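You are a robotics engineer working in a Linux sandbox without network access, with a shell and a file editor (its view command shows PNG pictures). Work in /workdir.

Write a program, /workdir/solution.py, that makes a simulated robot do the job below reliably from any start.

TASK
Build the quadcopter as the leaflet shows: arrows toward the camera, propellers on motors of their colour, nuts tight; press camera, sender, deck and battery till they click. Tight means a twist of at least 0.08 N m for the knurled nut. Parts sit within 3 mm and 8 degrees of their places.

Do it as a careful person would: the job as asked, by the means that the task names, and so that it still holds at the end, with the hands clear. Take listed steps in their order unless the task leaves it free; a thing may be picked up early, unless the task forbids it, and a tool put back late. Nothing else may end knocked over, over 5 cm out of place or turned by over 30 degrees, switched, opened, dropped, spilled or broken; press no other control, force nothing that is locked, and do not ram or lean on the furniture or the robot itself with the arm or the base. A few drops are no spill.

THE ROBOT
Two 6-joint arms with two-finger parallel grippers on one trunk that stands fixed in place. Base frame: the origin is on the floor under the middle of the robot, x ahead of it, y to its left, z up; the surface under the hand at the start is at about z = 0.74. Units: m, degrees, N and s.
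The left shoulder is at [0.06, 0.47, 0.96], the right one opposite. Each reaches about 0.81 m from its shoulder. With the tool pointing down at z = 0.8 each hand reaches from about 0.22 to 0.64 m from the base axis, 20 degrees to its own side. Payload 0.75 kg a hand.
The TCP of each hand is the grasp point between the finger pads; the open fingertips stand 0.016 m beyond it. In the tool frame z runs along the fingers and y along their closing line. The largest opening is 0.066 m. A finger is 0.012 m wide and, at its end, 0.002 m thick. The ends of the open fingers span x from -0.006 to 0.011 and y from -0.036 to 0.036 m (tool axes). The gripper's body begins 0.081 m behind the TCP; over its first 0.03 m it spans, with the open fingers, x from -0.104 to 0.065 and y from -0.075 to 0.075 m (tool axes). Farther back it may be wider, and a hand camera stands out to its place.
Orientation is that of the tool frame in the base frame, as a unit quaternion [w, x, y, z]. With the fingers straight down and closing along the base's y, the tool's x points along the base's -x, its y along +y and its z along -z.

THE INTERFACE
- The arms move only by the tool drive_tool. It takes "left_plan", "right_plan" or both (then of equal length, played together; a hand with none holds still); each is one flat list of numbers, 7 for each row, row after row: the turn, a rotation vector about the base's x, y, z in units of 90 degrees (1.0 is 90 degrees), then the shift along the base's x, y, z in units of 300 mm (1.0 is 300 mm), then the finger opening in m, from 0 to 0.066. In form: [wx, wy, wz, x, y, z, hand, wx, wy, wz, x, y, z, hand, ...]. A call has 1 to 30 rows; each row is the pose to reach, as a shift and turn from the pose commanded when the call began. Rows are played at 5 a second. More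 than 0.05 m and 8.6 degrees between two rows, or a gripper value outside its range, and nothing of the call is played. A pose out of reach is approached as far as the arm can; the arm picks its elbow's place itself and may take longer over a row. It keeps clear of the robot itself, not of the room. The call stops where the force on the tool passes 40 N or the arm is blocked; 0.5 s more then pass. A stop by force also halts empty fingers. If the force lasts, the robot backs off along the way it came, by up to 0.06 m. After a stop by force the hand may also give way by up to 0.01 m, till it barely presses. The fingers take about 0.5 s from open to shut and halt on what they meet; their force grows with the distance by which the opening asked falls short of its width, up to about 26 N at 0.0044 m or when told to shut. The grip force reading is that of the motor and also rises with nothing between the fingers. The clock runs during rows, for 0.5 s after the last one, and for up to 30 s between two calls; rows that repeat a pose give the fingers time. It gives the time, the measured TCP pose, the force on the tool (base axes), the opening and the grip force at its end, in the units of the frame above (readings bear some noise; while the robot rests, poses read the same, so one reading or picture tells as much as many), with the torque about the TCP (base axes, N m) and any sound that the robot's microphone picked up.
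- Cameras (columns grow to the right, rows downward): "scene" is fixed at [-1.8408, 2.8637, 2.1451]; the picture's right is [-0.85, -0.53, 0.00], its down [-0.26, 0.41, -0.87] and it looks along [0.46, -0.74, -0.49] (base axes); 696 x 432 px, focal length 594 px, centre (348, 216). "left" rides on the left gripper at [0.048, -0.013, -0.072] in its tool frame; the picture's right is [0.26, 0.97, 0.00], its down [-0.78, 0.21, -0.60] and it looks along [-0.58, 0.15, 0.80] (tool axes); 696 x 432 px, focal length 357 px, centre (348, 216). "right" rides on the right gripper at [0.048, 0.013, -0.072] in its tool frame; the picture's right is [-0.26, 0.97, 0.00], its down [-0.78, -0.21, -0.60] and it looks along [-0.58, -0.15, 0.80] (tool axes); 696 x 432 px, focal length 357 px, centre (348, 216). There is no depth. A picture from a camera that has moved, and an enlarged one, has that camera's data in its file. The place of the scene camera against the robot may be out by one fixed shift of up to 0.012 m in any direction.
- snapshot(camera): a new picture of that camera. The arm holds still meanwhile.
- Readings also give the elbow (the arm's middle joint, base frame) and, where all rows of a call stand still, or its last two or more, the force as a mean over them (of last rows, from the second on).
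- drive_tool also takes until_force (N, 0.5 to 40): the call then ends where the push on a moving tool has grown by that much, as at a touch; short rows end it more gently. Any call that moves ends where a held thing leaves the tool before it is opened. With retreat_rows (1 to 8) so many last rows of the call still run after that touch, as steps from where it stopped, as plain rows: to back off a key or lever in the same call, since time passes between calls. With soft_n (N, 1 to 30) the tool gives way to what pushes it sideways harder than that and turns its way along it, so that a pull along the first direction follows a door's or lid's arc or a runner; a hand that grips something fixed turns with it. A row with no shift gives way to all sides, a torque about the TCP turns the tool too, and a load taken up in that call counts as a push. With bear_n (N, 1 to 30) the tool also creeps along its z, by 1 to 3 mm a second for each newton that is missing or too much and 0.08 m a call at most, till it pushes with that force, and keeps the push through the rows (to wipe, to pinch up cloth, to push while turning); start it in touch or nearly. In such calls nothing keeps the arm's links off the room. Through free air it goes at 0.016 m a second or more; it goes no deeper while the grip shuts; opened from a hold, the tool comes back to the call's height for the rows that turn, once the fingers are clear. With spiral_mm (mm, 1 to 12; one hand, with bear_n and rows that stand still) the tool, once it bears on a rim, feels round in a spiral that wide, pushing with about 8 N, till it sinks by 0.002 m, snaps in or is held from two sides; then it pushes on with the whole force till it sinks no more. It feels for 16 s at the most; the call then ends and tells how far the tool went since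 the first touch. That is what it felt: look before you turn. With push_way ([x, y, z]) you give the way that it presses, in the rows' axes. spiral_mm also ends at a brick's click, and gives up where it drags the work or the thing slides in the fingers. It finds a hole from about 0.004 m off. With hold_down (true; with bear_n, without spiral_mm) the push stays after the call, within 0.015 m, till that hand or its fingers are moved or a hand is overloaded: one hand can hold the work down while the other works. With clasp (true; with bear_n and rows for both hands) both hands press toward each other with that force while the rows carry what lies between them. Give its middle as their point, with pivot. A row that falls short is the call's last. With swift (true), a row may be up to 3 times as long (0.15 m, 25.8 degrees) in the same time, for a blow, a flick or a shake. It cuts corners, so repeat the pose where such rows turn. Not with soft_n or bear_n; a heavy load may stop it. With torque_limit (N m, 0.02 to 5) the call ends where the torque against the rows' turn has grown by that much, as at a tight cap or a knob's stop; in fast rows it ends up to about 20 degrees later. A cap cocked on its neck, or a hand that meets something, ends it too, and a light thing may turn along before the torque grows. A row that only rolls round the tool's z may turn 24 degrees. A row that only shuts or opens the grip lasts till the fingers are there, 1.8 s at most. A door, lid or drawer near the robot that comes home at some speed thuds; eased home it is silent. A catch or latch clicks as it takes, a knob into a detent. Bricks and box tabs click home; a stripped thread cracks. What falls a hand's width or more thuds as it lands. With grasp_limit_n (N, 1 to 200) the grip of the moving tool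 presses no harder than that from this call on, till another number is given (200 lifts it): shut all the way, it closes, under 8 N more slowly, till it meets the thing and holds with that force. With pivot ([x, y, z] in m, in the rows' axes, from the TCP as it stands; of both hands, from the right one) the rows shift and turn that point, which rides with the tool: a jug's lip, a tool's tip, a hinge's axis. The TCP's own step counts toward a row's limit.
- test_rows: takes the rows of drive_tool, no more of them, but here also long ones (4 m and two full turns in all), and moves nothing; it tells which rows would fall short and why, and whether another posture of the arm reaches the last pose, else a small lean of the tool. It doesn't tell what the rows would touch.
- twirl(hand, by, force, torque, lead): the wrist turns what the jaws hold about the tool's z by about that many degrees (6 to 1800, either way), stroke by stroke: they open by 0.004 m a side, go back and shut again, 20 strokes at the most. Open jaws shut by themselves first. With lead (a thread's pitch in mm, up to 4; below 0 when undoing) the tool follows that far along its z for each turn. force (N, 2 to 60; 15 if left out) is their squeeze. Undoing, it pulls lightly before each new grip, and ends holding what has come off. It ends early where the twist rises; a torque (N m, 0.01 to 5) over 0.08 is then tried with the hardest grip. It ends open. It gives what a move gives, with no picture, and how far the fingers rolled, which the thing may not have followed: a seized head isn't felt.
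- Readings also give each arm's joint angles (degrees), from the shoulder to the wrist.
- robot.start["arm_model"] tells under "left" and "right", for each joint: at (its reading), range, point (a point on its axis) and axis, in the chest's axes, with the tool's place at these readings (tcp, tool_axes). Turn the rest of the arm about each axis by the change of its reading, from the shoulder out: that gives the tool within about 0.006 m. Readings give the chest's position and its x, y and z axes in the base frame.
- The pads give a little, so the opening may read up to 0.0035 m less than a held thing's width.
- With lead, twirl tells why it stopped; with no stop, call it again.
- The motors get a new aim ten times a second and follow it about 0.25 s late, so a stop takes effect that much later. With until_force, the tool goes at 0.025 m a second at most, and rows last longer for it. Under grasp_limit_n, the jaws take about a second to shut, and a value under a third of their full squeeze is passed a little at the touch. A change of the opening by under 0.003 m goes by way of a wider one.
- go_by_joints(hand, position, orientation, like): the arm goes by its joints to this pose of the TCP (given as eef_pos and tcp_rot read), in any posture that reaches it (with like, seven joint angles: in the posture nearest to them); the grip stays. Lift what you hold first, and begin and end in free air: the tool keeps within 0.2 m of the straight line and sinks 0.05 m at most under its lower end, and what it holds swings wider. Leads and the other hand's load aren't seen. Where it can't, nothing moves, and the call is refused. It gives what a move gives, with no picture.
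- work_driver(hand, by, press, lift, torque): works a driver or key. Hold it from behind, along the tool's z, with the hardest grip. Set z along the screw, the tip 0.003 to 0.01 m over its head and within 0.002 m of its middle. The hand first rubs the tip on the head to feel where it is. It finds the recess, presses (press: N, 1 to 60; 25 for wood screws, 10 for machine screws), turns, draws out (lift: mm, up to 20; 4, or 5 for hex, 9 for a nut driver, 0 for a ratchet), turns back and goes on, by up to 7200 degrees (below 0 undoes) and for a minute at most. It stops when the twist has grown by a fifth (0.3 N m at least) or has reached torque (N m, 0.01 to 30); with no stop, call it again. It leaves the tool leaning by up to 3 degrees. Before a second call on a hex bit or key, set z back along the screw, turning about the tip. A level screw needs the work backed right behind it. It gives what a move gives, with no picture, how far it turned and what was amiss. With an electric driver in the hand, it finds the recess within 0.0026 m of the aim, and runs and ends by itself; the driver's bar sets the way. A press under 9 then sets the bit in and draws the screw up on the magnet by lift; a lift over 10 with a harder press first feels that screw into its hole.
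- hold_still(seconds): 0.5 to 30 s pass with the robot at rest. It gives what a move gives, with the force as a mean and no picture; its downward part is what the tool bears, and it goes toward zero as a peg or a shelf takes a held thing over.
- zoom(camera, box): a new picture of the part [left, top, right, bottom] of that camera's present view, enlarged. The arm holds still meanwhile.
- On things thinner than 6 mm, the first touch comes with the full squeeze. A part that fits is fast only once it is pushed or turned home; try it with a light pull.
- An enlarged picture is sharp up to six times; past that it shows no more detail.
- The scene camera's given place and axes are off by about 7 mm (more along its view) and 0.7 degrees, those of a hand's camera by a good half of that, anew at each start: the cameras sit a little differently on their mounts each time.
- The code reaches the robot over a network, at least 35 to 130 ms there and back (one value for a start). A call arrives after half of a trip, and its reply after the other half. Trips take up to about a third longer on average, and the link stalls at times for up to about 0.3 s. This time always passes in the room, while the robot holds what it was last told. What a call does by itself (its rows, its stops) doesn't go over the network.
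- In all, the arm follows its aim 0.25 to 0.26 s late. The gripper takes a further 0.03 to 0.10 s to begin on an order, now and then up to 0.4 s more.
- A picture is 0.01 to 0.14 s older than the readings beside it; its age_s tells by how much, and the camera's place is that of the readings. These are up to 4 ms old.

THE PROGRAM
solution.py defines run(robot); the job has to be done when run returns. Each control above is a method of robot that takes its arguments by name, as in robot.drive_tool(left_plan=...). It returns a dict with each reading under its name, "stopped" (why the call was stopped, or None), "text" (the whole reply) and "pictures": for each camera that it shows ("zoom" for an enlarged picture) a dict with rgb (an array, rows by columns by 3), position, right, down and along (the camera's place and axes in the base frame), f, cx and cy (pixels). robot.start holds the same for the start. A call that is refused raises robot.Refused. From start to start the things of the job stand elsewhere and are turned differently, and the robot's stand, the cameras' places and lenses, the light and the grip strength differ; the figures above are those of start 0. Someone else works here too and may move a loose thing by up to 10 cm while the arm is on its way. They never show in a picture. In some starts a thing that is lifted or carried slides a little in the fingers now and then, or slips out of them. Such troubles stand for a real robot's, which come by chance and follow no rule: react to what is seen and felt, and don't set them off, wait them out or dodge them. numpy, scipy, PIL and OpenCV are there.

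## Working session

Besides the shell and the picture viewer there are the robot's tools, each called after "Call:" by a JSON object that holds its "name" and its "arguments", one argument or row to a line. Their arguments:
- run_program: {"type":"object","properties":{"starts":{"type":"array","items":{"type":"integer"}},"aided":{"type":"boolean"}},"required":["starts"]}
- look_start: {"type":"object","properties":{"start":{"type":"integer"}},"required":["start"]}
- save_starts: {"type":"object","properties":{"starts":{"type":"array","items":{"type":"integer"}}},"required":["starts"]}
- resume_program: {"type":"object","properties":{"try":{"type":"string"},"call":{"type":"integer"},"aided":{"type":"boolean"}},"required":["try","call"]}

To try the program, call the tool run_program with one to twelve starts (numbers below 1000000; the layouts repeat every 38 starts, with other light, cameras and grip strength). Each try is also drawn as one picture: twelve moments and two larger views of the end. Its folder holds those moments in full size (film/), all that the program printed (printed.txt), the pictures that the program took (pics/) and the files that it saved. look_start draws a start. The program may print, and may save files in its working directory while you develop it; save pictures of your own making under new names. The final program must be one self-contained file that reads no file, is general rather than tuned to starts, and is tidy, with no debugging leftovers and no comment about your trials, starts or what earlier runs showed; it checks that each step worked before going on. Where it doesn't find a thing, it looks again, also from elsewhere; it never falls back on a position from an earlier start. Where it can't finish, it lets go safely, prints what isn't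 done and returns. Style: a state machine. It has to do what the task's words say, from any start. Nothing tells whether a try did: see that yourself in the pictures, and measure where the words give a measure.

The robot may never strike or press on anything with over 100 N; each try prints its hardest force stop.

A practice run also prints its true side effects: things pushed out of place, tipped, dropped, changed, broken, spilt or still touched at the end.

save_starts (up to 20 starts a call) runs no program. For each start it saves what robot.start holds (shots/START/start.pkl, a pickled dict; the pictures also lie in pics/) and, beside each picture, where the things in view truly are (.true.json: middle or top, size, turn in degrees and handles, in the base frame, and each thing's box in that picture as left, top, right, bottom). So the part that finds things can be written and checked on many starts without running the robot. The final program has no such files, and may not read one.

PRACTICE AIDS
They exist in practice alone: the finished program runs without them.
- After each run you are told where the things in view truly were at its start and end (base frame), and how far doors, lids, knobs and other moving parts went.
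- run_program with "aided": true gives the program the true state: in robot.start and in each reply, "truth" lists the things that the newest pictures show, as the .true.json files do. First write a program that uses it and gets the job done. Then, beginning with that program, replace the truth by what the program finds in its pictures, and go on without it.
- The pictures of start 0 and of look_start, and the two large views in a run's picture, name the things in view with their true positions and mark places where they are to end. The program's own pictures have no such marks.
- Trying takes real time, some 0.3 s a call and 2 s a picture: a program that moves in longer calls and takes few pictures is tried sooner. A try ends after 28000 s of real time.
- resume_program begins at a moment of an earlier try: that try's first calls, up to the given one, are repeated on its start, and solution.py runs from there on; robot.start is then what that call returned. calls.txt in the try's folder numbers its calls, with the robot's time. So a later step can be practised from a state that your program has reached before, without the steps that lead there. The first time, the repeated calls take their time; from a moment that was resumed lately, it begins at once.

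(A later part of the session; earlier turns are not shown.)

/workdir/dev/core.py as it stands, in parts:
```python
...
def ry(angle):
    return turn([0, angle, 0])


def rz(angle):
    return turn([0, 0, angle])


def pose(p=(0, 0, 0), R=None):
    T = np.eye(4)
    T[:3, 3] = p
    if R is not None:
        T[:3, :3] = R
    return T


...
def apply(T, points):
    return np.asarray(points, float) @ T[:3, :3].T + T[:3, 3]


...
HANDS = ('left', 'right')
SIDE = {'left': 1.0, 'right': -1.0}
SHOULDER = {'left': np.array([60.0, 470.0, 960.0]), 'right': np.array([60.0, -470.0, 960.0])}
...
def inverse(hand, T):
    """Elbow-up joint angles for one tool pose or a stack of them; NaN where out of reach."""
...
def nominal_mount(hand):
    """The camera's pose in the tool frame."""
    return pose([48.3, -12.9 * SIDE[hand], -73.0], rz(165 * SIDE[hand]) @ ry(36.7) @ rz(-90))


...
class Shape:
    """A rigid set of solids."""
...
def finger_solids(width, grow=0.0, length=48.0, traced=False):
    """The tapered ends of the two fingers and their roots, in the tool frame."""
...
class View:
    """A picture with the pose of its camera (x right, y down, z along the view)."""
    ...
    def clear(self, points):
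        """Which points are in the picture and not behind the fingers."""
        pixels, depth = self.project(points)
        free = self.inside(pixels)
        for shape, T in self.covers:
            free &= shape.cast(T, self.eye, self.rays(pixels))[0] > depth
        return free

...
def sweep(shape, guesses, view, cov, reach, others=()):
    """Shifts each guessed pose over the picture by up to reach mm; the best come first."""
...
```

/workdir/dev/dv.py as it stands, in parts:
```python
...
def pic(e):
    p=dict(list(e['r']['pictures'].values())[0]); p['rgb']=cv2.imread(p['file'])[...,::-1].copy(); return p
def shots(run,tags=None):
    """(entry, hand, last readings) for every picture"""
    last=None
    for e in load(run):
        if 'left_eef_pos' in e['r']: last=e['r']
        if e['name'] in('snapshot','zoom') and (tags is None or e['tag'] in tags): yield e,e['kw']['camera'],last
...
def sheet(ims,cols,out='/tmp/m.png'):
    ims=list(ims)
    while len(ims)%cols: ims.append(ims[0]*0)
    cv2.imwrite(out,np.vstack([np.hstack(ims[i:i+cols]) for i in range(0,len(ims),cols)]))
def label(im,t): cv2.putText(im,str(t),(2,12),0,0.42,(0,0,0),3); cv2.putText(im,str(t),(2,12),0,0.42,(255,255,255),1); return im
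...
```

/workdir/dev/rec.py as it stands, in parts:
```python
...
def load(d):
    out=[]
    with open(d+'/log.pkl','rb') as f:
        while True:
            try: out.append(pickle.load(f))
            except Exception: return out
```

```bash
cd /workdir; cat src/f_find.py src/g_calib.py dev/exp.py dev/rec.py dev/build.py
```

```text
# ---------------------------------------------------------------------------- finding things

class Blob:
    """A patch of one colour, measured as if it lay flat at height z."""

    def __init__(self, view, contour, z):
        flat = view.on_plane(contour, z)[:, :2].astype(np.float32)
        middle, sides, angle = cv2.minAreaRect(flat)
        self.middle = np.r_[middle, z]
        self.length, self.width = max(sides), min(sides)
        self.yaw = angle + 90 * (sides[1] > sides[0])


def blobs(view, material, z, close=5):
    mask = (SUITS[material][view.colour] > 0.5).astype(np.uint8)
    mask = cv2.morphologyEx(mask, cv2.MORPH_OPEN, np.ones((2, 2), np.uint8))
    mask = cv2.morphologyEx(mask, cv2.MORPH_CLOSE, np.ones((close, close), np.uint8))
    contours = cv2.findContours(mask, cv2.RETR_EXTERNAL, cv2.CHAIN_APPROX_SIMPLE)[0]
    found = [Blob(view, c[:, 0] - 0.5, z) for c in contours if cv2.contourArea(c) > 12]
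    return [b for b in found if 200 < b.middle[0] < 850 and abs(b.middle[1]) < 750]


def fit_points(view, T, points, pixels, cov):
    """The pose near T that puts points of a shape on their pixels, and its misfit."""
    prior, stiffness = T, np.linalg.inv(cov)
    for _ in range(4):
        here = view.project(apply(T, points))[0].ravel()
        J = np.array([view.project(apply(nudged(T, 0.01 * step), points))[0].ravel() - here
                      for step in np.eye(6)]).T / 0.01 / 1.5
        miss, back = (np.ravel(pixels) - here) / 1.5, difference(prior, T)
        T = nudged(T, np.linalg.solve(J.T @ J + stiffness, J.T @ miss + stiffness @ back))
    return T, miss @ miss + back @ stiffness @ back


def find_frame(view, cov):
    """The frame's pose from its motors and its orange cradle, and the colours of its motors."""
    motors = [(b.middle, colour) for colour in (BLUE, GREEN)
              for b in blobs(view, colour, TABLE + MOTOR_TOP - 1)
              if 20 < b.width and b.length < min(42, 1.45 * b.width)]
    cradles = [b.middle for b in blobs(view, ORANGE, TABLE + 15, 9) if 12 < b.length < 45]
    marks = np.array([(x, y, MOTOR_TOP - 1) for x, y in MOTORS] + [(0, -64, 15)])
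    guesses = {}
    for (a, _), (b, _) in itertools.combinations(motors, 2):
        for i, j in itertools.permutations(range(4), 2):
            if abs(norm(b - a) / norm(marks[j] - marks[i]) - 1) > 0.2:
                continue
            R = swing(marks[j] - marks[i], b - a)
            T = pose((a + b - R @ (marks[i] + marks[j])) / 2, R)
            places = apply(T, marks)
            match = tuple((k, n) for k in range(4) for n, (p, _) in enumerate(motors)
                          if norm(p - places[k]) < 28)
            swapped = {motors[n][1] != MOTOR_COLOURS[k] for k, n in match}
            if len(swapped) == 1 and any(norm(c - places[4]) < 25 for c in cradles):
                pixels = view.project([motors[n][0] for _, n in match])[0]
                T, misfit = fit_points(view, T, marks[[k for k, _ in match]], pixels, cov)
                guesses[match] = misfit - 30 * len(match), T, swapped.pop()
    best = Fit(np.eye(4), cov), False
    for _, T, swapped in sorted(guesses.values(), key=lambda guess: guess[0])[:2]:
        fit = refine(FRAMES[swapped], T, [view], T, cov,
                     rounds=((10, 6, 3), (6, 3, 1.5), (3, 1.2, 0.8)))
        if fit.quality > best[0].quality:
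            best = fit, swapped
    return best


def find_mount(hand, picture):
    """The camera's true pose in the tool frame, from the outline of the open fingers."""
    fingers = Shape(finger_solids(OPEN, 0, 40, True) + finger_solids(OPEN, -0.01))
    view = View(picture, nominal_mount(hand), white_balance([picture['rgb']]))
    cov = spread(0.3, 0.3, 4, 4)
    guess = sweep(fingers, [pose(view.T[:3, 2] * d) for d in (-6, 0, 6)], view, cov, 10)[0][1]
    fit = refine(fingers, guess, [view], pose(), cov,
                 rounds=((14, 7, 3), (6, 3, 1.5), (3, 1.2, 0.8)))
    return fit.quality, inv(fit.T) @ view.T
# ---------------------------------------------------------------------------- calibration

class Calibration:
    """Finds the joints' zero offsets that make all sightings of the frame agree."""

    def __init__(self, arms):
        self.arms, self.sightings, self.places = arms, [], []

    def new_place(self, T):
        self.places.append(np.array([yaw_of(T), T[0, 3], T[1, 3]]))

    def add(self, view, fit):
        weight = np.linalg.cholesky(np.linalg.inv(4 * fit.cov + spread(0.15, 0.15, 0.35, 0.35))).T
        self.sightings.append((view.hand, view.q, inv(view.T) @ fit.T, weight,
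                               len(self.places) - 1))

    def place(self, index=-1):
        yaw, x, y = self.places[index]
        return pose([x, y, TABLE], rz(yaw))

    def solve(self):
        size = 12 + 3 * len(self.places)
        stiffness = np.r_[np.tile([1.0, 1, 1, 2.5, 2.5, 2.5], 2) ** -2, np.full(size - 12, 1e-6)]
        for tolerance in (1e3, 1e3, 30, 10, 5, 5):
            offsets = np.concatenate([self.arms[hand].offsets for hand in HANDS])
            H, pull = np.diag(stiffness), -stiffness * np.r_[offsets, np.zeros(size - 12)]
            self.misses = []
            for hand, q, seen, weight, index in self.sightings:
                arm, first = self.arms[hand], 6 * HANDS.index(hand)
                T = forward(hand, q + arm.offsets) @ arm.mount @ seen
                J = np.zeros((6, size))
                J[:, first:first + 6] = jacobian(hand, q + arm.offsets, T[:3, 3])
                J[2:5, 12 + 3 * index:15 + 3 * index] = -np.eye(3)
                self.misses.append(difference(self.place(index), T))
                J, miss = weight @ J, weight @ self.misses[-1]
                trust = 1 / (1 + miss @ miss / tolerance ** 2)
                H, pull = H + trust * J.T @ J, pull + trust * J.T @ miss
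            step = np.linalg.solve(H, pull)
            for hand, change in zip(HANDS, step[:12].reshape(2, 6)):
                self.arms[hand].offsets = self.arms[hand].offsets + change
            self.places = list(self.places + step[12:].reshape(-1, 3))
        self.doubt = np.sqrt(np.diag(np.linalg.inv(H)))[:12].reshape(2, 6)
import sys,time
sys.path.insert(0,'/workdir/dev')
from rec import Rec
import dv
np.set_printoptions(precision=2,suppress=True,linewidth=170)
NAMES={'power board':'red power board','spacer':'orange stack spacer','flight board':'blue flight board','camera':'white flight camera','sender':'silver video sender','standoff':'purple standoff','deck':'top deck','battery':'yellow flight battery','nut':'knurled nut','blue propeller':'blue propeller','green propeller':'green propeller'}
ROUND=list(range(0,360,30))
# name: (grasp yaws, tip z, width, symmetries, depth from entry to seat)
INFO={'power board':([0,90,180,270],-.5,44,[0],21),'spacer':([0,90,180,270],1.5,38,[0,90,180,270],15.4),'flight board':([0,90,180,270],-.5,38,[0],10.4),'camera':([90,270],12,19,[0],7.8),'sender':([90,270],8,24,[0,180],4.9),
'standoff':(ROUND,18,10,ROUND,35),'deck':([90,270],6,42,[0,180],7),'battery':([90,270],16,35,[0],9),'nut':(ROUND,4,16.6,ROUND,9),'blue propeller':([0,180],3,14,ROUND,17),'green propeller':([0,180],3,14,ROUND,17)}
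class X:
    def __init__(s,robot):
        s.robot=robot=Rec(robot); sys.stdout=open('out.txt','w',buffering=1); s.n=0; s.truth={}
        s.arms={h:Arm(robot,h) for h in HANDS}; s.C=Calibration(s.arms); s.rng=np.random.default_rng(0)
        for h,a in s.arms.items():
            p=robot.start['pictures'][h]; a.mount=find_mount(h,p)[1]; a.gain=white_balance([p['rgb']])
        s.F=dv.truepose([t for t in robot.start['truth'] if 'frame' in t['name']][0])
        for h in HANDS: s.arms[h].jump(pose([330,450*SIDE[h],1050],ry(180)))
    def ok(s,h,T):
        q=s.arms[h].joints_for(T); return np.isfinite(q).all() and (q>JOINT_LOW+5).all() and (q<JOINT_HIGH-3).all() and q[2]>38
    def save(s,v,items,name):
        cv2.imwrite(f'v{s.n:03d}_{name.replace(" ","")}.jpg',dv.draw(v,items,2)); s.n+=1
    def calibrate(s,h,n=6):
        a=s.arms[h]
        for yaw in np.linspace(-120,120,n):
            for tr in range(300):
                R=rz(yaw-45*SIDE[h]+s.rng.uniform(-20,20))@ry(180-s.rng.uniform(-35,25)); v=R@unit([-.5,.13*SIDE[h],.856]); T=pose(s.F[:3,3]-v*s.rng.uniform(200,260)-R@a.mount[:3,3],R)
                if not s.ok(h,T) or T[2,3]<840 or (T[:3,3]-150*R[:,2])[0]>560: continue
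                a.follow([a.joints_for(T)]); v=a.look(); f,_=find_frame(v,spread(3,10,50,10))
                if f.quality>.3:
                    if not s.C.places: s.C.new_place(f.T)
                    s.C.add(v,f); s.C.solve(); s.F=s.C.place()
                break
        print(h,a.offsets,s.C.doubt.ravel(),np.std(s.C.misses,0),len(s.C.misses))
    def line(s,a,T,**kw):
        T0=a.tool; d=difference(T,T0); n=1+int(norm(d[3:])/25)
        return a.follow([a.joints_for(nudged(T0,d*(k+1)/n)) for k in range(n)],**kw)
    def travel(s,a,T,**kw):
        A=a.tool; A[2,3]=max(A[2,3],880); B=T.copy(); B[2,3]=max(B[2,3],880)
        for k in range(40):
            if not s.ok(a.hand,A): A[:2,3]-=unit(A[:2,3]-SHOULDER[a.hand][:2])*2
            if not s.ok(a.hand,B): B[:2,3]-=unit(B[:2,3]-SHOULDER[a.hand][:2])*2
        if not a.follow([a.joints_for(x) for x in(A,B,T)],**kw): print('STOP',a.stopped)
    def state(s,a,t=''):
        extra=[l for l in a.text.split('\n') if not l.startswith(('left','right','chest','time'))]
        print('  ',t,'tip',apply(a.tool,TIP),'F',a.force,'w',round(a.width,1),extra)
    def see(s,a,name,T,yaws=(0,),reach=8):
        v=a.look(); f=locate(SHAPES[name],[T@pose(R=rz(y)) for y in yaws],[v],spread(.4,8,10,.7),reach); s.save(v,[(SHAPES[name],f.T)],name); print('   see',name,round(f.quality,2),difference(f.T,T)); return f.T
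    def plan(s,h,name,P,S,x=0):
        yaws,z,w,sym,depth=INFO[name]; best=None
        for y in yaws:
          for pitch in sorted(range(-40,41,5),key=abs):
            R=rz(y)@ry(180-pitch); G=pose(np.array([0,0,z])-R@(TIP*[name!='nut',1,1]),R)
            if not s.ok(h,P@G) or s.rim(P@G,w): continue
            for k in sym:
                B=S@pose(R=rz(k))
                if s.ok(h,s.F@B@G):
                    c=abs(pitch)+.02*abs(s.arms[h].joints_for(P@G)[5])+.02*abs(s.arms[h].joints_for(s.F@B@G)[5])
                    if best is None or c<best[0]: best=(c,G,B,y,pitch)
        print('PLAN',name,best and best[3:]); return best and best[1:3]
    def rim(s,T,w):
        pts=apply(T,[[x,k*y,16] for x in(-3,3,10) for k in(-1,1) for y in np.arange(w/2,w/2+12,1.5)])
        for t in s.trays:
            l=apply(inv(dv.truepose(t)),pts); d=np.maximum(np.abs(l[:,0])-t['size'][0]*500,np.abs(l[:,1])-t['size'][1]*500)
            if ((d>-6)&(d<3)&(l[:,2]<15)).any(): return True
    def pick(s,a,name,P,G,w):
        s.travel(a,shifted(P@G,[0,0,45]),opening=OPEN); P=s.see(a,name,P,(-5,0,5),14); z=P[2,3]
        s.line(a,shifted(P@G,[0,0,14]),opening=min(w+16,66)); P=s.see(a,name,P,reach=3)
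        s.line(a,P@G,pace=8)
        for k in range(3):
            e=difference(P@G,a.tool); print('   err',e)
            if norm(e[3:])<.9: break
            s.line(a,P@G)
        P=s.see(a,name,P,reach=2); H=inv(a.tool)@P
        a.grip(0); s.state(a,'shut'); H[1,3]=0; H=s.held(a,name,H)
        s.line(a,shifted(a.tool,[0,0,25]),pace=8); s.state(a,'lifted'); return s.held(a,name,H)
    def held(s,a,name,H,v=None):
        own=v is None; v=v or a.look(); f=locate(SHAPES[name],[a.tool@H],[v],spread(2,2,1,.5),3); print('   held',round(f.quality,2),difference(inv(a.tool)@f.T,H))
        if own: s.save(v,[(SHAPES[name],f.T)],'held')
        return inv(a.tool)@f.T
    def both(s,a,name,H,S,t=''):
        v=a.look(); H=s.held(a,name,H,v); f=locate(FRAMES[0],[s.F],[v],spread(.3,2,3,.7),4,[(SHAPES[name],a.tool@H)]+[(SHAPES[n],s.F@T) for n,T in s.built]); s.save(v,[(SHAPES[name],a.tool@H),(FRAMES[0],f.T)],t)
        print('   frame',round(f.quality,2),difference(f.T,s.F),'\n   ',t,'OFF',difference(inv(f.T)@a.tool@H,S)); s.F=f.T; return H
    built=[]
    def put(s,h,name,P,S):
        a=s.arms[h]; t0=time.time(); r=s.plan(h,name,P,S); s.robot.tag=name
        if not r: return
        G,S=r; w,depth=INFO[name][2],INFO[name][4]; H=s.pick(a,name,P,G,w)
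        at=lambda z:shifted(s.F@S@inv(H),[0,0,z])
        s.travel(a,at(depth+14)); H=s.both(a,name,H,S,'high')
        s.line(a,at(depth+1.5),pace=8); H=s.both(a,name,H,S,'hover')
        for k in range(10):
            e=difference(s.F@S,a.tool@H); r=0 if k<3 else .8
            if name in('nut','standoff') or 'prop' in name: e[2]=0
            a.bear(4 if k else 3,(a.tool@H)[:3,3],e[2:5]+[0,r*np.cos(k*2.4),r*np.sin(k*2.4)]); s.state(a,f'feel{k}'); H=s.both(a,name,H,S,'feel')
            if a.tool[2,3]<at((3.8 if name=='camera' else depth)-1.5)[2,3]: break
        T=a.tool; T[2,3]=at(.5+5*(name=='nut'))[2,3]
        s.line(a,T,pace=5,free=False); s.state(a,'down'); H=s.both(a,name,H,S,'down')
        for n in (4,8,14,22) if name in('camera','sender','deck','battery') else (4,):
            a.bear(n,(a.tool@H)[:3,3],rows=2); s.state(a,f'press{n}'); click='heard' in a.text; H=s.both(a,name,H,S,'press')
            if click: break
        if name in('camera','sender','deck','battery'):
            T=a.tool; F=s.F; s.line(a,shifted(T,[0,0,5]),free=False); s.state(a,'pull'); v=a.look(); s.save(v,[(FRAMES[0],F)],'pull'); s.line(a,T,free=False); s.state(a,'back'); a.bear(15,(a.tool@H)[:3,3],rows=8); s.state(a,'again')
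        a.bear(1,(a.tool@H)[:3,3])
        if name=='nut':
            def tr(t): print(t,'q6',round(a.q[5]),'tq',dv.load('.')[-1]['r'][h+'_wrist_torque'][2],'w',round(a.width,1),a.stopped,'heard' in a.text and a.text.split('heard')[1][:12],a.tool[:3,3],end=' '); s.save(a.look(),[],'screw'); print([(t['name'][-3:],t['centre'],t['yaw']) for t in dv.load('.')[-1]['r']['truth'] if 'frame' in t['name'] or norm(np.array(t['centre'])*1e3-a.tool[:3,3])<40])
            def roll(q6,step=23,**kw):
                b=a.aim.copy(); b[5]=q6; return a.play(list(np.linspace(a.aim,b,2+int(abs(q6-a.aim[5])/step))[1:]),**kw)
            tr('start')
            for k in range(12):
                ok=roll(165,torque_limit=.06); tr('turn')
                if not ok: break
                a.grip(26); roll(-165); s.line(a,pose([*(s.F@S)[:2,3],s.F[2,3]+16+max(43,47-k)],swing(a.tool[:3,2],-UP)@a.tool[:3,:3])); a.grip(0); tr('shut')
            a.grip(26); s.line(a,pose([*(s.F@S)[:2,3],s.F[2,3]+16+43],swing(a.tool[:3,2],-UP)@a.tool[:3,:3])); roll(0); a.grip(0); tr('shut')
            for k in range(16): roll(a.aim[5]+2+k//4*2); tr('slow')
        a.grip(w+6); s.state(a,'open')
        s.line(a,shifted(a.tool,[0,0,45]),pace=12)
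        a.grip(OPEN); T=s.see(a,name,s.F@S,reach=4); s.built=s.built+[(name,S)]; print('took',time.time()-t0)
    def parts(s,name):
        out=[]; s.trays=list({t['name']:t for e in dv.load('.') for t in e['r'].get('truth',[]) if 'tray' in t['name']}.values())
        for e in dv.load('.'):
            for t in e['r'].get('truth',[]):
                if t['name']==NAMES[name]:
                    T=dv.truepose(t)@pose([0,5*(name=='camera'),0])
                    if all(norm(T[:3,3]-o[:3,3])>5 for o in out) and T[2,3]<755: out.append(T)
        return out
    def survey(s,h):
        a=s.arms[h]
        for x,y,yaw,p in ((300,500,0,-20),(460,480,0,-20),(460,300,-10,-20),(300,330,-10,-20),(300,170,-20,-20)):
            a.follow([a.joints_for(pose([x,y*SIDE[h],1000],rz(yaw*SIDE[h])@ry(180-p)))]); a.look()
SEATS=[('power board',pose([0,0,11])),('spacer',pose([0,0,16.6])),('flight board',pose([0,0,21.6])),('camera',pose([0,-64,11])),('sender',pose([0,64,11]))]+[('standoff',pose([x,y,11])) for x,y in DECK_PINS]+[('deck',pose([0,0,39])),('battery',pose([0,0,42]))]
import pickle, time, cv2, numpy as np, os
class Rec:
    """wraps robot; logs calls to log.pkl (appended) and pictures to img/"""
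    def __init__(s,robot):
        s._r=robot; s.start=robot.start; s.Refused=robot.Refused; s._n=0; s._f=open('log.pkl','wb'); s._t=time.time(); s.tag=''
        os.makedirs('img',exist_ok=True); s._log('start',{},robot.start)
    def _log(s,name,kw,r):
        d={k:v for k,v in r.items() if k!='pictures'}
        d['pictures']={}
        for k,p in r.get('pictures',{}).items():
            fn=f'img/{s._n:04d}_{k}.jpg'; cv2.imwrite(fn,p['rgb'][...,::-1],[cv2.IMWRITE_JPEG_QUALITY,97,cv2.IMWRITE_JPEG_SAMPLING_FACTOR,cv2.IMWRITE_JPEG_SAMPLING_FACTOR_444])
            d['pictures'][k]={a:b for a,b in p.items() if a!='rgb'}; d['pictures'][k]['file']=os.path.abspath(fn)
        pickle.dump(dict(n=s._n,name=name,kw=kw,r=d,wall=time.time()-s._t,tag=s.tag),s._f); s._f.flush(); s._n+=1
    def __getattr__(s,name):
        f=getattr(s._r,name)
        def g(**kw):
            r=f(**kw); s._log(name,kw,r); return r
        return g
def load(d):
    out=[]
    with open(d+'/log.pkl','rb') as f:
        while True:
            try: out.append(pickle.load(f))
            except Exception: return out
import glob,sys,os
src='\n\n'.join(open(f).read() for f in sorted(glob.glob('/workdir/src/*.py')))
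open('/workdir/dev/core.py','w').write(src)
if len(sys.argv)>1:
    extra='' if sys.argv[1]=='final' else '\n\n'+open(sys.argv[1]).read()
    open('/workdir/solution.py','w').write(src+extra)
```

```bash
cd /workdir; cat dev/dv.py dev/models.py dev/parts.py dev/mont.py dev/brief.sh; ls runs shots | head -80
```

```text
import os
os.environ['OPENBLAS_NUM_THREADS']='1'
import sys,time,pickle,json,glob
sys.path.insert(0,'/workdir/dev')
from core import *
from rec import load
np.set_printoptions(precision=2,suppress=True,linewidth=170)
def campose(p):
    R=np.c_[p['right'],p['down'],p['along']]; u,_,v=np.linalg.svd(R)
    return pose(np.array(p['position'])*1e3,u@v)
def pic(e):
    p=dict(list(e['r']['pictures'].values())[0]); p['rgb']=cv2.imread(p['file'])[...,::-1].copy(); return p
def shots(run,tags=None):
    """(entry, hand, last readings) for every picture"""
    last=None
    for e in load(run):
        if 'left_eef_pos' in e['r']: last=e['r']
        if e['name'] in('snapshot','zoom') and (tags is None or e['tag'] in tags): yield e,e['kw']['camera'],last
def truepose(t): return pose([t['centre'][0]*1e3,t['centre'][1]*1e3,t['foot_top_z'][0]*1e3],rz(t['yaw']))
def draw(view,items,k=2,crop=None,others=()):
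    im=cv2.resize(np.clip(view.rgb,0,255).astype(np.uint8)[...,::-1],None,fx=k,fy=k,interpolation=cv2.INTER_CUBIC); allp=[]
    for shape,T in items:
        o=Outline(shape,T,view,others,most=3000)
        if len(o.points)<2: continue
        o.measure(T,3); m,w,_=o.residuals(T,0.8); P=(o.place(T)[0]+0.5)*k-0.5; allp.append(P)
        for p,ww in zip(P,w/o.weight): cv2.circle(im,(int(p[0]*16),int(p[1]*16)),12,(255,255,0) if ww>0.3 else (255,0,255),-1,cv2.LINE_AA,4)
    if crop:
        P=np.concatenate(allp) if allp else np.array([[0,0],[696*k,432*k]]); c=(P.min(0)+P.max(0))/2; s=max(P.max(0)-P.min(0))*1.25+20
        A=np.array([[crop/s,0,crop/2-c[0]*crop/s],[0,crop/s,crop/2-c[1]*crop/s]]); im=cv2.warpAffine(im,A,(crop,crop),flags=cv2.INTER_AREA)
    return im
def sheet(ims,cols,out='/tmp/m.png'):
    ims=list(ims)
    while len(ims)%cols: ims.append(ims[0]*0)
    cv2.imwrite(out,np.vstack([np.hstack(ims[i:i+cols]) for i in range(0,len(ims),cols)]))
def label(im,t): cv2.putText(im,str(t),(2,12),0,0.42,(0,0,0),3); cv2.putText(im,str(t),(2,12),0,0.42,(255,255,255),1); return im
def ortho(view,T,z,half,k,grid=10,c=(0,0)):
    g=(np.arange(int(2*half*k))+0.5)/k-half; X,Y=np.meshgrid(g+c[0],-g+c[1])
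    px,_=view.project(apply(T,np.stack([X,Y,X*0+z],-1)))
    im=np.clip(cv2.remap(view.rgb,px.astype(np.float32),None,cv2.INTER_CUBIC),0,255).astype(np.uint8)[...,::-1].copy()
    o=im.copy()
    for v in range(-200,201,grid):
        a=int((v-c[0]+half)*k); b=int((half-v+c[1])*k)
        cv2.line(o,(a,0),(a,9999),(255,255,0)); cv2.line(o,(0,b),(9999,b),(255,255,0))
    im=cv2.addWeighted(im,0.7,o,0.3,0)
    for v in range(-200,201,grid):
        a=int((v-c[0]+half)*k); b=int((half-v+c[1])*k)
        cv2.putText(im,str(v),(a+1,10),0,0.35,(255,255,255)); cv2.putText(im,str(v),(0,b-1),0,0.35,(255,255,255))
    return im
def plot(series,w=1400,h=190,title=''):
    im=np.full((h,w,3),255,np.uint8); cols=[(200,0,0),(0,0,220),(0,150,0),(200,0,200),(0,140,200)]
    series=[(np.arange(len(s)),np.array(s,float)) if not isinstance(s,tuple) else s for s in series]
    X=np.concatenate([s[0] for s in series]); Y=np.concatenate([s[1] for s in series]); x0,x1,y0,y1=np.nanmin(X),np.nanmax(X),np.nanmin(Y),np.nanmax(Y)+1e-9
    f=lambda x,y:(int(40+(x-x0)/(x1-x0+1e-9)*(w-50)),int(h-12-(y-y0)/(y1-y0)*(h-24)))
    for a,b,ax in((y0,y1,1),(x0,x1,0)):
        st=10**np.floor(np.log10((b-a)/2+1e-12)); st*=5 if (b-a)/st>16 else 2 if (b-a)/st>8 else 1
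        for v in np.arange(np.ceil(a/st)*st,b,st):
            p,q=(f(x0,v),f(x1,v)) if ax else (f(v,y0),f(v,y1)); cv2.line(im,p,q,(220,220,220)); cv2.putText(im,f'{v:.4g}',(0,p[1]+4) if ax else (p[0],h-2),0,.35,(0,0,0))
    for s,c in zip(series,cols):
        P=[f(x,y) for x,y in zip(*s[:2]) if np.isfinite(y)]
        if len(s)<3: cv2.polylines(im,[np.array(P)],False,c,1,cv2.LINE_AA)
        for p in P: cv2.circle(im,p,2,c,-1)
    cv2.putText(im,title,(45,12),0,.45,(0,0,0)); return im
def aims(run):
    cur={}
    for e in load(run):
        kw=e['kw']
        if e['name']=='go_by_joints': h=kw['hand']; cur[h]=pose(np.array(kw['position'])*1e3,Rotation.from_quat(np.roll(kw['orientation'],-1)).as_matrix())
        elif e['name']=='drive_tool':
            h='left' if 'left_plan' in kw else 'right'; r=np.array(kw[h+'_plan'][-7:]); cur[h]=nudged(cur[h],np.r_[r[:3]*90,r[3:6]*300])
        else: continue
        yield e,h,inverse(h,cur[h]),np.array(e['r'][h+'_joint angles'])[[0,1,3,4,5,6]]*JOINT_SIGN[h]
class FakeRobot:
    def __init__(s,run):
        s.start=dict(load(run)[0]['r'])
        for p in s.start['pictures'].values(): p['rgb']=cv2.imread(p['file'])[...,::-1].copy()
from dv import *
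S4=((-1,-1),(1,-1),(1,1),(-1,1))
FP=dict(mr=13.2,mr2=14.,mz=29.4,mz2=28.6,mlow=27.3,sq_r=8.89,sq_h=2.18,sq_g=2.18,pz=11.,px=23.64,py1=-51.63,py2=51.72,pfx=14.90,pfy=-76.16,prx=15.73,pry=75.24,aw=6.85,aw2=6.85,az=10.9,pad=15.19,cy=-63.52,cix=10.07,ciy=8.43,cw=2.24,cz=14.72,cz2=18.35,ky=63.46,kix=12.30,kiy=7.36,kw=2.10,kz=15.65,tip=-40.40,neck=-33.58,tail=-28.38,head=5.51,stem=1.95,
 sr=2.5,sz=46.,st=15.25,sth=28.5,str=1.5,dr=1.8,dx=17.,dy1=-45.,dy2=45.,dh=43.5,ck=8.4,ckw=2.2,ckx=10.1)
def frame(p,pins=True):
    g=type('P',(),p); s=[]
    o=[(g.pfx,g.pfy),(g.px,g.py1),(g.px,g.py2),(g.prx,g.pry),(-g.prx,g.pry),(-g.px,g.py2),(-g.px,g.py1),(-g.pfx,g.pfy)]
    s+=[prism(o,g.pz-.1,g.pz,DARK),prism(o,6,g.pz-.1,METAL,False)]
    for i,j in S4:
        x,y=81.32*i,81.32*j; A=pose(R=rz(np.degrees(np.arctan2(j,i)))); o=[(20,g.aw),(20,-g.aw),(105,-g.aw2),(105,g.aw2)]; c=BLUE if i==j else GREEN
        s+=[prism(o,g.az-.1,g.az,DARK,T=A),prism(o,6,g.az-.1,METAL,False,T=A),rod(x,y,g.pad,g.az-.1,g.az,DARK),rod(x,y,g.pad,6,g.az-.1,METAL,False),rod(x,y,g.mr2,g.az,g.mlow,METAL,False),rod(x,y,g.mr2,g.mlow,g.mz2,c),rod(x,y,g.mr,g.mz2-.5,g.mz,c),rod(x,y,g.sr,g.mz,g.sz,METAL,pins)]
        s+=[box(g.sq_r,0,g.sq_h,g.sq_g,g.mz-.5,g.mz+.02,DARK,T=pose([x,y,0],rz(60*k))) for k in range(6)]
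        s+=[rod(g.st*i,g.st*j,g.str,g.pz,g.sth,METAL,pins),rod(g.dx*i,g.dy1 if j<0 else g.dy2,g.dr,g.pz,g.dh,METAL,pins)]
    for i in(-1,1):
        s+=[box(i*(g.cix+g.cw/2),g.cy,g.cw/2,g.ciy,g.pz,g.cz,ORANGE),box(i*(g.ckx+g.ckw/2),g.cy,g.ckw/2,g.ck,g.cz-.2,g.cz2,ORANGE),box(0,g.cy+i*(g.ciy+g.cw/2),g.cix+g.cw,g.cw/2,g.pz,g.cz,ORANGE)]
        s+=[box(i*(g.kix+g.kw/2),g.ky,g.kw/2,g.kiy,g.pz,g.kz,GREY),box(0,g.ky+i*(g.kiy+g.kw/2),g.kix+g.kw,g.kw/2,g.pz,g.kz,GREY)]
    return Shape(s+arrow(g.tip,g.neck,g.tail,g.head,g.stem,g.pz))
GP=dict(x0=-6.,x1=6.,sl0=-0.36,sl1=0.33,inn=0.09,t=2.,out=0.38,gap=0.)
def finger(p,side,grow=0.,traced=True,L=45.):
    g=type('P',(),p)
    return Hull([[x,side*y,16-d+(grow if d==0 else 0)] for d in(0,L) for x in(g.x0+g.sl0*d-grow,g.x1+g.sl1*d+grow) for y in(g.gap+g.inn*d-grow,g.gap+g.t+g.out*d+grow)],DARK,traced)
def mounts(run):
    out={}; S=Shape(finger_solids(66,0,40,True)+finger_solids(66,-.01)); cov=spread(.3,.3,4,4); I=np.eye(4)
    for h in HANDS:
        p=dict(load(run)[0]['r']['pictures'][h]); p['rgb']=cv2.imread(p['file'])[...,::-1].copy(); v=View(p,nominal_mount(h),white_balance([p['rgb']]))
        out[h]=inv(refine(S,sweep(S,[shifted(I,v.T[:3,2]*d) for d in(-6,0,6)],v,cov,10)[0][1],[v],I,cov,rounds=((14,7,3),(6,3,1.5),(3,1.2,.8))).T)@nominal_mount(h)
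    return out
def cov_(M,Tc,w): return [(Shape(finger_solids(w,0.8)),Tc@inv(M))]
def gains(run):
    L=list(shots(run)); return {h:white_balance([pic(e)['rgb'] for e,hh,r in L if hh==h][:12] or [np.zeros((9,9,3))]) for h in HANDS}
def ba(build,p,free,obs,sched,prior=2.0,psd={}):
    """obs: list of dict(v or vs,args,T,T0,cov)"""
    p=dict(p); p0=dict(p); n=len(free); pr=np.array([psd.get(k,prior) for k in free])
    for reach,width in sched:
        cache={}
        H=np.diag(1/pr**2); b=np.array([p0[k]-p[k] for k in free])/pr**2; Q=[]
        for o in obs:
            vs=o.get('vs') or [o['v']]; args=o.get('args',[()]*len(vs))
            for a in args:
                if a not in cache: cache[a]=build(p,*a),[build({**p,k:p[k]+1e-6},*a) for k in free]
            f=refine([cache[a][0] for a in args],o['T'],vs,o['T0'],o['cov'],o.get('others',()),rounds=((reach,width*1.3,width),)); o['T']=T=f.T; o['q']=f.quality; Q.append(f.quality)
            if not f.outlines: continue
            rows=[]
            for ol in f.outlines:
                S,Ss=cache[args[vs.index(ol.view)]]
                m,w,J=ol.residuals(T,width); eye=apply(inv(T),ol.view.eye); E0=S.edges(eye)[0][:,0]
                Jp=np.zeros((len(m),n))
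                for i,s in enumerate(Ss):
                    E=s.edges(eye)[0][:,0]
                    if len(E)==len(E0) and np.abs(E-E0).max()<1e-2: Jp[:,i]=(((E-E0)[ol.index]/1e-6)@T[:3,:3].T*J[:,3:]).sum(1)
                rows.append((m,w,J,Jp))
            m,w,J,Jp=map(np.concatenate,zip(*rows))
            w=w/width**2; K=np.linalg.inv(o['cov']); A=J.T@(J*w[:,None])+K; B=J.T@(Jp*w[:,None]); 
            H+=Jp.T@(Jp*w[:,None])-B.T@np.linalg.solve(A,B); b+=Jp.T@(w*m)-B.T@np.linalg.solve(A,J.T@(w*m)+K@difference(o['T0'],T))
        d=np.linalg.solve(H,b)
        for i,k in enumerate(free): p[k]+=d[i]*1.2
    sd=np.sqrt(np.diag(np.linalg.inv(H)))
    print('q',np.percentile(Q,[0,25,50,100])); print(','.join(f'{k}={p[k]:.{3 if pr[i]<.3 else 2}f}'+('?' if sd[i]>0.1*pr[i] else '') for i,k in enumerate(free)))
    return p
from models import *
def ns(p): return type('P',(),p)
def red(p):
    g=ns(p); s=[box(0,0,22,g.hy,g.z0,g.z1,RED),box(0,0,g.sx,g.sy,g.z1,g.sz,RED)]+arrow(g.tip,g.neck,g.tail,g.head,g.stem,g.sz)
    for i,j in S4: s+=[rod(g.st*i,g.st*j,g.gr,0,g.gz,DARK),hole(g.st*i,g.st*j,g.hr,g.gz)]
    for i in(-1,1):
        s+=[box(i*g.px,g.py,g.pw,g.ph,g.z1-.3,g.z1+.1,METAL)]+[box(i*g.fx,k*g.fy,g.fw,g.fh,g.z1-.3,g.fz,DARK) for k in(-1,0,1)]
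    return Shape(s)
def spacer(p):
    g=ns(p); return Shape([box(0,0,19,g.hy,0,g.z1,ORANGE),hole(0,0,g.R,g.z1)]+[hole(g.st*i,g.st*j,g.hr,g.z1) for i,j in S4])
def blue(p):
    g=ns(p); s=[box(0,0,19,g.hy,g.z0,g.z1,BLUE),box(0,0,g.cw,g.cw,g.z1,g.cz,DARK,T=pose([0,g.cy,0],rz(45))),box(g.wx,g.wy,g.ww,g.wh,g.z1,g.wz,WHITE),box(g.ux,g.uy,g.uw,g.uh,g.z1,g.uz,METAL)]+arrow(g.tip,g.neck,g.tail,g.head,g.stem,g.z1)
    for i,j in S4: s+=[rod(g.st*i,g.st*j,g.gr,0,g.gz,YELLOW),hole(g.st*i,g.st*j,g.hr,g.gz)]
    return Shape(s)
def camera(p):
    g=ns(p); A=pose([0,0,g.lz],rx(90))
    return Shape([box(0,0,9.5,g.hy,0,g.hz,WHITE),rod(0,0,g.r1,g.hy,g.l1,DARK,T=A),rod(0,0,g.r2,g.l1,g.l2,DARK,T=A)])
def sender(p):
    g=ns(p); return Shape([box(0,0,12,g.hy,0,g.hz,METAL),rod(0,0,g.nr,g.hz,g.nz,METAL),rod(0,0,g.sr,g.nz,g.c0,DARK),rod(0,0,g.cr,g.c0,g.c1,RED),rod(0,0,g.cr2,g.c1-1,g.c2,RED)])
def deck(p):
    g=ns(p); s=[box(0,(g.y1+g.y0)/2,22,(g.y1-g.y0)/2,0,g.z1,DARK)]+[hole(g.dx*i,g.dy*j+g.oy,g.hr,g.z1) for i,j in S4]
    for i in(-1,1): s+=[box(i*(g.ix+g.w/2),0,g.w/2,g.iy,g.z1,g.z2,ORANGE),box(0,i*(g.iy+g.w/2),g.ix+g.w,g.w/2,g.z1,g.z2,ORANGE)]
    return Shape(s)
def battery(p):
    g=ns(p); c=g.c
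    return Shape([Hull([[i*(g.hx-a),j*(36-b),g.hz+k*(g.hz-d)] for i,j in S4 for k in(-1,1) for a,b,d in((0,c,c),(c,0,c),(c,c,0))],YELLOW),box(0,-35.8,g.pw,.5,g.p0,g.p1,DARK)])
def prop(p,m=BLUE):
    g=ns(p); s=[rod(0,0,g.r,0,g.hz,m),hole(0,0,g.hr,g.hz)]; way=1 if m==BLUE else -1
    X=(6,12,20,30,42,54,60,63.3)
    sec=[[[x,way*p[f'a{i}'],g.bz+p[f'h{i}']],[x,-way*p[f'b{i}'],g.bz-p[f'k{i}']]] for i,x in enumerate(X)]
    for R in(rz(0),rz(180)):
        for a,b in zip(sec,sec[1:]):
            c=np.array(a+b); s.append(Hull(np.r_[c+[0,0,.2],c-[0,0,.2]]@R.T,m))
    return Shape(s)
def nut(p):
    g=ns(p); return Shape([rod(0,0,8.3,0,g.hz,METAL),hole(0,0,g.hr,g.hz)])
PP=dict(r=6.5,hz=8.,hr=2.8,bz=4.)
for i,(a,h) in enumerate(zip((2.5,3.5,6,7,6.5,5,3.3,1),(1.5,2,2.6,2.6,2,1.2,.7,.2))): PP.update({f'a{i}':a,f'b{i}':a,f'h{i}':h,f'k{i}':h})
P={'red power board':(red,dict(hy=21.,z0=1.5,z1=3.1,sx=11.,sy=13.,sz=5.,tip=-8.,neck=-1.,tail=6.5,head=6.,stem=2.,st=15.25,gr=3.2,gz=6.,hr=2.,px=5.,py=18.,pw=3.5,ph=2.5,fx=17.5,fy=7.,fw=2.5,fh=2.6,fz=4.),0),
'orange stack spacer':(spacer,dict(hy=19.,z1=5.,R=11.,st=15.25,hr=2.),0),
'blue flight board':(blue,dict(hy=19.,z0=1.5,z1=3.1,cw=5.,cz=4.,cy=5.,wx=-15.5,wy=0.,ww=2.3,wh=6.5,wz=5.5,ux=15.,uy=0.,uw=3.5,uh=4.5,uz=5.5,tip=-14.5,neck=-7.5,tail=-2.,head=5.5,stem=2.,st=15.25,gr=3.2,gz=5.,hr=2.),0),
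'white flight camera':(camera,dict(hy=8.,hz=20.,lz=11.,r1=5.5,l1=12.,r2=7.,l2=18.),5),
'silver video sender':(sender,dict(hy=7.,hz=14.,nr=3.,nz=19.,sr=1.5,c0=35.,cr=5.5,c1=42.5,cr2=4.3,c2=44.),0),
'top deck':(deck,dict(y0=-58.,y1=50.,z1=3.,dx=17.,dy=45.,oy=0.,hr=2.5,ix=18.,iy=36.5,w=3.,z2=12.),4),
'yellow flight battery':(battery,dict(hx=17.5,hz=15.,c=1.5,pw=7.,p0=16.,p1=24.),0),
'blue propeller':(prop,PP,0),'knurled nut':(nut,dict(hz=12.,hr=2.6),0)}
import sys,cv2,numpy as np
# mont.py out cols scale rot files...
out,cols,sc,rot=sys.argv[1],int(sys.argv[2]),float(sys.argv[3]),int(sys.argv[4])
ims=[]
for f in sys.argv[5:]:
    im=cv2.imread(f)
    if rot: im=im[::-1,::-1].copy()
    im=cv2.resize(im,(int(696*sc),int(432*sc)),interpolation=cv2.INTER_AREA)
    cv2.putText(im,f.split('/')[-1][:-4],(2,12),0,0.4,(255,255,0),1)
    ims.append(im)
while len(ims)%cols: ims.append(ims[0]*0)
cv2.imwrite(out,np.vstack([np.hstack(ims[i:i+cols]) for i in range(0,len(ims),cols)]))
grep -v "  frame\|  see\|  err\|  held" $1 | sed -e 's/  */ /g' -e 's/ \[\]//' | awk '/OFF/{printf " |"; $1=""; print; next} {printf "\n%s",$0}' | grep -v '^$' | cut -c1-420
runs:
002_start1
004_start0
005_start0
006_start0
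007_start0
007_start23
007_start29
008_start0
008_start1
008_start23
009_start0
009_start1
009_start23
010_start0
010_start1
010_start23
011_start1
012_start0
012_start1
013_start1
013_start23
014_start1
014_start23
014_start29
015_start0
015_start1

shots:
0
1
10
11
12
13
14
15
16
17
18
19
2
20
21
22
23
24
25
26
27
28
29
3
30
31
32
33
34
35
36
37
38
39
4
5
6
7
8
9
```

View /workdir/start0/pics/000_scene.png

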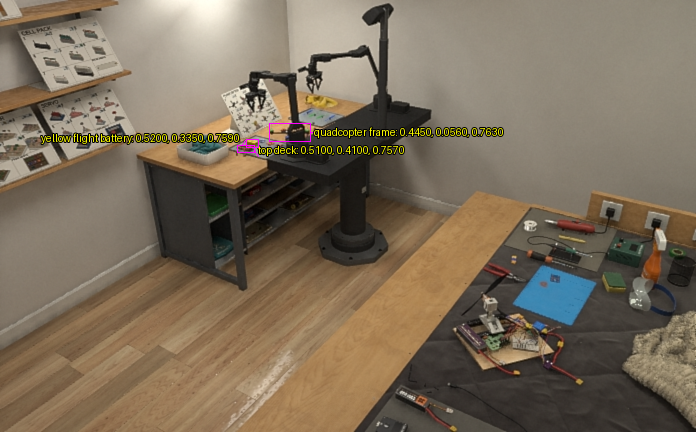

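```bash
cd /workdir; ls runs/007_start0 runs/007_start0/img | head -40; python - <<'E'
import sys; sys.path.insert(0,'dev')
from dv import *
L=[(e,h,r) for e,h,r in shots('runs/007_start0',['survey'])]
print(len(L))
ims=[label(cv2.resize(pic(e)['rgb'][...,::-1],None,fx=.55,fy=.55,interpolation=cv2.INTER_AREA),h+str(i)) for i,(e,h,r) in enumerate(L)]
sheet(ims,4)
E
```

```text
runs/007_start0:
calls.txt
film
film.png
img
log.pkl
pics
printed.txt
solution.py

runs/007_start0/img:
0000_left.jpg
0000_right.jpg
0000_scene.jpg
0004_left.jpg
0006_left.jpg
0008_left.jpg
0010_left.jpg
0012_left.jpg
0014_left.jpg
0016_left.jpg
0018_left.jpg
0020_left.jpg
0022_left.jpg
0024_left.jpg
0026_left.jpg
0028_left.jpg
0030_left.jpg
0032_left.jpg
0034_left.jpg
0036_left.jpg
0038_left.jpg
0040_left.jpg
0042_left.jpg
0044_left.jpg
0046_left.jpg
0048_left.jpg
0050_left.jpg
0052_left.jpg
0054_left.jpg
14
```

View /tmp/m.png

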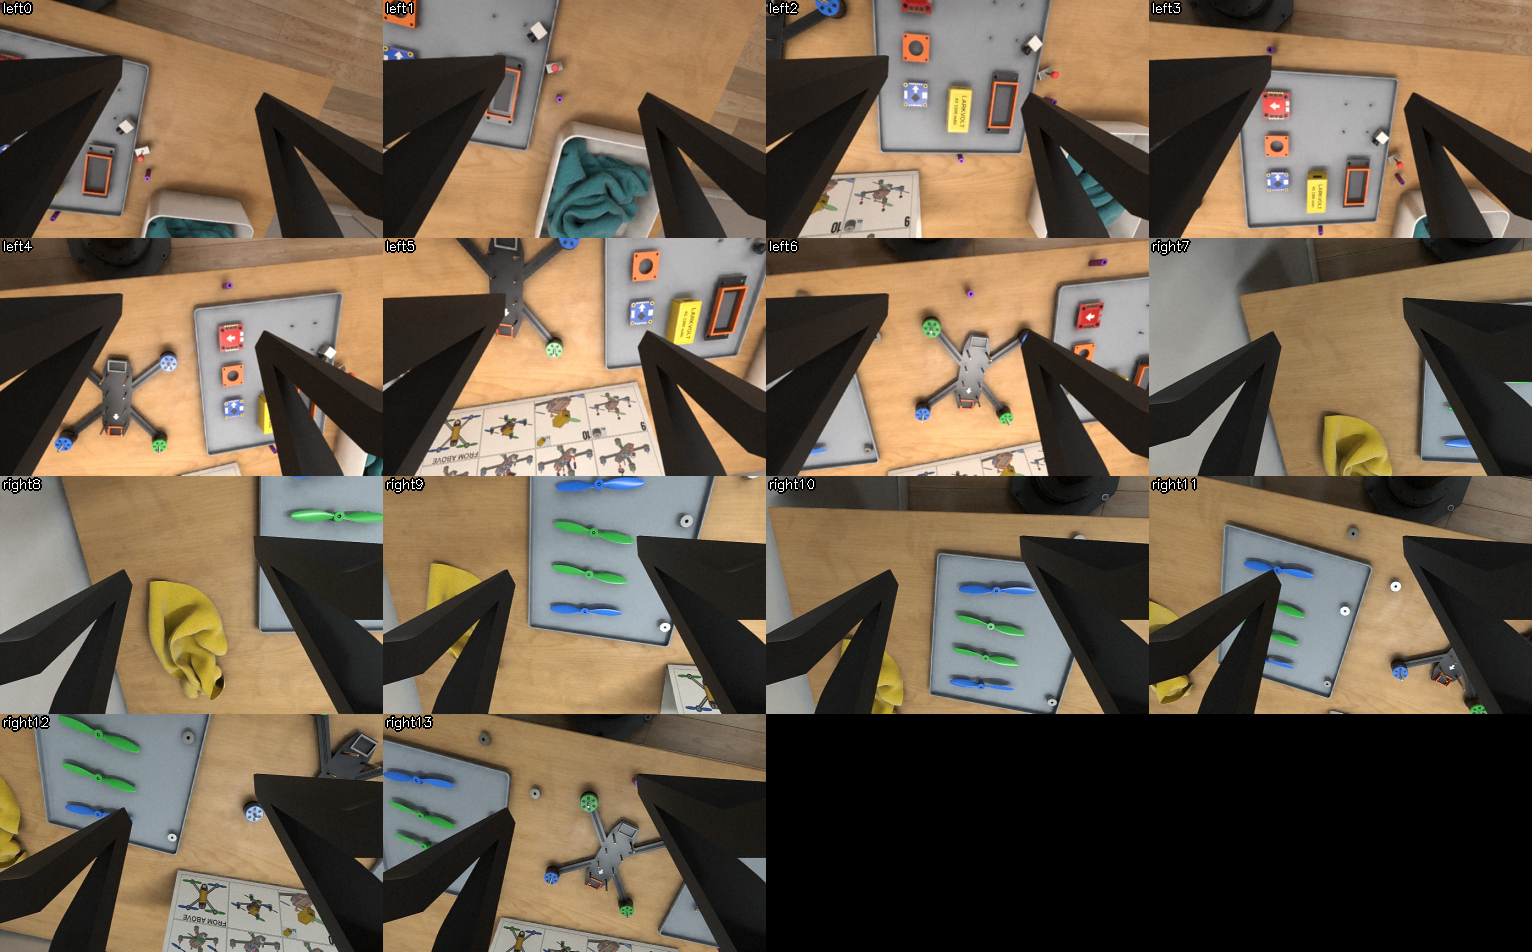

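```bash
cd /workdir
python - <<'E'
import sys; sys.path.insert(0,'dev')
from dv import *
seen={}
for s in range(38):
    for f in glob.glob(f'shots/{s}/pics/*.true.json'):
        d=json.load(open(f)); d=d['things'] if isinstance(d,dict) and 'things' in d else d
        for t in d:
            if any(k in t['name'] for k in('leaflet','tub','duster','shirt')): seen.setdefault(t['name'],{})[s]=t
            else: seen.setdefault(t['name'],{})
print(list(seen))
for n,d in seen.items():
    if d:
        A=np.array([[*t['centre'],*t['size'],t['yaw'],*t.get('foot_top_z',[0,0])] for t in d.values() if 'centre' in t]); print(n,len(A),A.min(0),A.max(0))
def cover(poses):
    X,Y=np.meshgrid(np.arange(260,741,30),np.arange(600,-601,-30),indexing='ij'); P=np.stack([X,Y,X*0+750.],-1).reshape(-1,3); n=np.zeros(len(P),int)
    for h in HANDS:
        for x,y,z,yaw,p in poses:
            T=pose([x,y*SIDE[h],z],rz(yaw*SIDE[h])@ry(180-p)); q=inverse(h,T)
            if h=='left': print(q.round(),apply(T,[-130,0,-110]))
            v=View(dict(rgb=np.zeros((432,696,3),np.uint8),f=357,cx=348,cy=216),T@nominal_mount(h),1.,[(Shape(finger_solids(66,2)),T)])
            d=P-v.eye; n+=v.clear(P)&(np.hypot(d[:,0],d[:,1])<-d[:,2]*.9)
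    print('\n'.join(''.join(str(k) for k in r) for r in n.reshape(X.shape)[::-1]))
cover([(300,480,1000,0,-20),(460,480,1000,0,-20),(460,330,1000,-10,-20),(300,330,1000,-10,-20),(300,170,1000,-20,-20),(440,170,1000,-20,-10),(440,40,1000,-20,0),(300,20,1000,-20,-15)])
E
```

```text
['quadcopter frame', 'orange stack spacer', 'blue flight board', 'purple standoff', 'blue propeller', 'green propeller', 'white flight camera', 'silver video sender', 'top deck', 'yellow flight battery', 'knurled nut', 'red power board', 'grey electronics tray', 'grey propeller tray']
[  2.  -8. 113.   1.  95.   2.] [ 459.78  480.   1058.9 ]
[  1.  22.  73.   0. 105.   1.] [ 619.78  480.   1058.9 ]
[-18.  28.  65.  -3. 108.  -8.] [ 617.35  302.25 1058.9 ]
[-26.  -1. 106.  -6.  95. -16.] [ 457.35  302.25 1058.9 ]
[-47.  17.  80.  -9. 100. -27.] [ 450.15  115.35 1058.9 ]
[-37.  34.  52.  -3. 104. -18.] [ 578.25  119.68 1085.75]
[-49.  nan  nan  nan  nan  nan] [ 562.16   -4.46 1110.  ]
[-58.  46.  31. -10. 115. -42.] [ 444.75  -32.68 1072.61]
00001100000000000000000000000000000110000
11111222211111000000000000011111222211111
11112222211222211111011111222211222221111
11112222111222212233233221222211122221111
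11112222111222113333433331122211122221111
11111222111233112333433321133211122211111
12222355422353333545454533335322455322221
22223454433554435565456553445533445432222
33323554434544445556665554444543445532333
33334554345655556655655665555654345543333
33333555444556567666866676565544455533333
33333565444555445655455654455544456533333
33333454222443324554445542334422245433333
44332442222332222222222222223322224423344
22222332224432222222222222223442223322222
22222333334432223112221132223443333322222
22222333334444444433233444444443333322222
```

```bash
cd /workdir; python - <<'E'
import sys; sys.path.insert(0,'dev')
from dv import *
def cover(poses):
    X,Y=np.meshgrid(np.arange(260,741,30),np.arange(600,-601,-30),indexing='ij'); P=np.stack([X,Y,X*0+750.],-1).reshape(-1,3); n=np.zeros(len(P),int)
    for h in HANDS:
        for az,r,p in poses:
            R=rz(az*SIDE[h]); T=pose(SHOULDER[h]+R@[r,0,30],R@ry(180-p)); q=inverse(h,T)
            if h=='left': print(q.round(),T[:3,3],apply(T,[-130,0,-110]))
            v=View(dict(rgb=np.zeros((432,696,3),np.uint8),f=357,cx=348,cy=216),T@nominal_mount(h),1.,[(Shape(finger_solids(66,2)),T)])
            d=P-v.eye; n+=v.clear(P)&(np.hypot(d[:,0],d[:,1])<-d[:,2]*.9)
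    print('\n'.join(''.join(str(min(9,k)) for k in r) for r in n.reshape(X.shape)[::-1]))
cover([(0,260,-20),(0,420,-20),(-5,540,-5),(-20,550,0),(-22,430,-20),(-30,290,-20),(-52,380,-20),(-40,480,-15),(-35,620,20),(-48,580,10),(-60,500,-10)])
E
```

```text
[  0.  -4. 110.   0.  93.   0.] [320. 470. 990.] [ 479.78  470.   1048.9 ]
[  0.  27.  67.   0. 106.   0.] [480. 470. 990.] [ 639.78  470.   1048.9 ]
[ -5.  51.  23.   0. 111.   0.] [597.95 422.94 990.  ] [ 736.51  410.81 1088.25]
[-20.  46.  32.  -0. 102.   0.] [576.83 281.89 990.  ] [ 698.99  237.43 1100.  ]
[-22.  29.  64.   0. 107.   0.] [458.69 308.92 990.  ] [ 606.84  249.06 1048.9 ]
[-30.   2. 104.   0.  94.  -0.] [311.15 325.   990.  ] [ 449.52  245.11 1048.9 ]
[-52.  19.  81.  -0. 101.  -0.] [293.95 170.56 990.  ] [ 392.32   44.65 1048.9 ]
[-40.  38.  47.  -0. 110.  -0.] [427.7  161.46 990.  ] [ 545.7    62.45 1062.61]
[-35.  46.  35.   0.  80.  -0.] [567.87 114.38 990.  ] [ 637.12   65.89 1137.83]
[-48.  43.  37.  -0.  90.  -0.] [448.1   38.98 990.  ] [ 520.98  -41.97 1120.9 ]
[-60.  39.  44.   0. 106.   0.] [310.    36.99 990.  ] [ 383.56  -90.43 1075.75]
00222222221122222110001122222112222222200
11223333423333221111211112233332433332211
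11233344422223432112221123432222444333211
22233344423333534345454343533332444333222
22333344333335543345654334553333344333322
22334434443324443555455534442334443443322
23433325433333345455455454333333452333432
33332234433333445465456454433333443223333
13333344543444445456865454444434544333331
23333346555553456545654565435555564333332
24433335555453466565456566435455553333442
24443345434435775544444557753443454334442
33334343333345766644444666754333334343333
23222222222224455655455655442222222222232
22222221233332223446664432223333212222222
22222222233321111235453211112333222222222
11122222221211111012221011111212222222111
```

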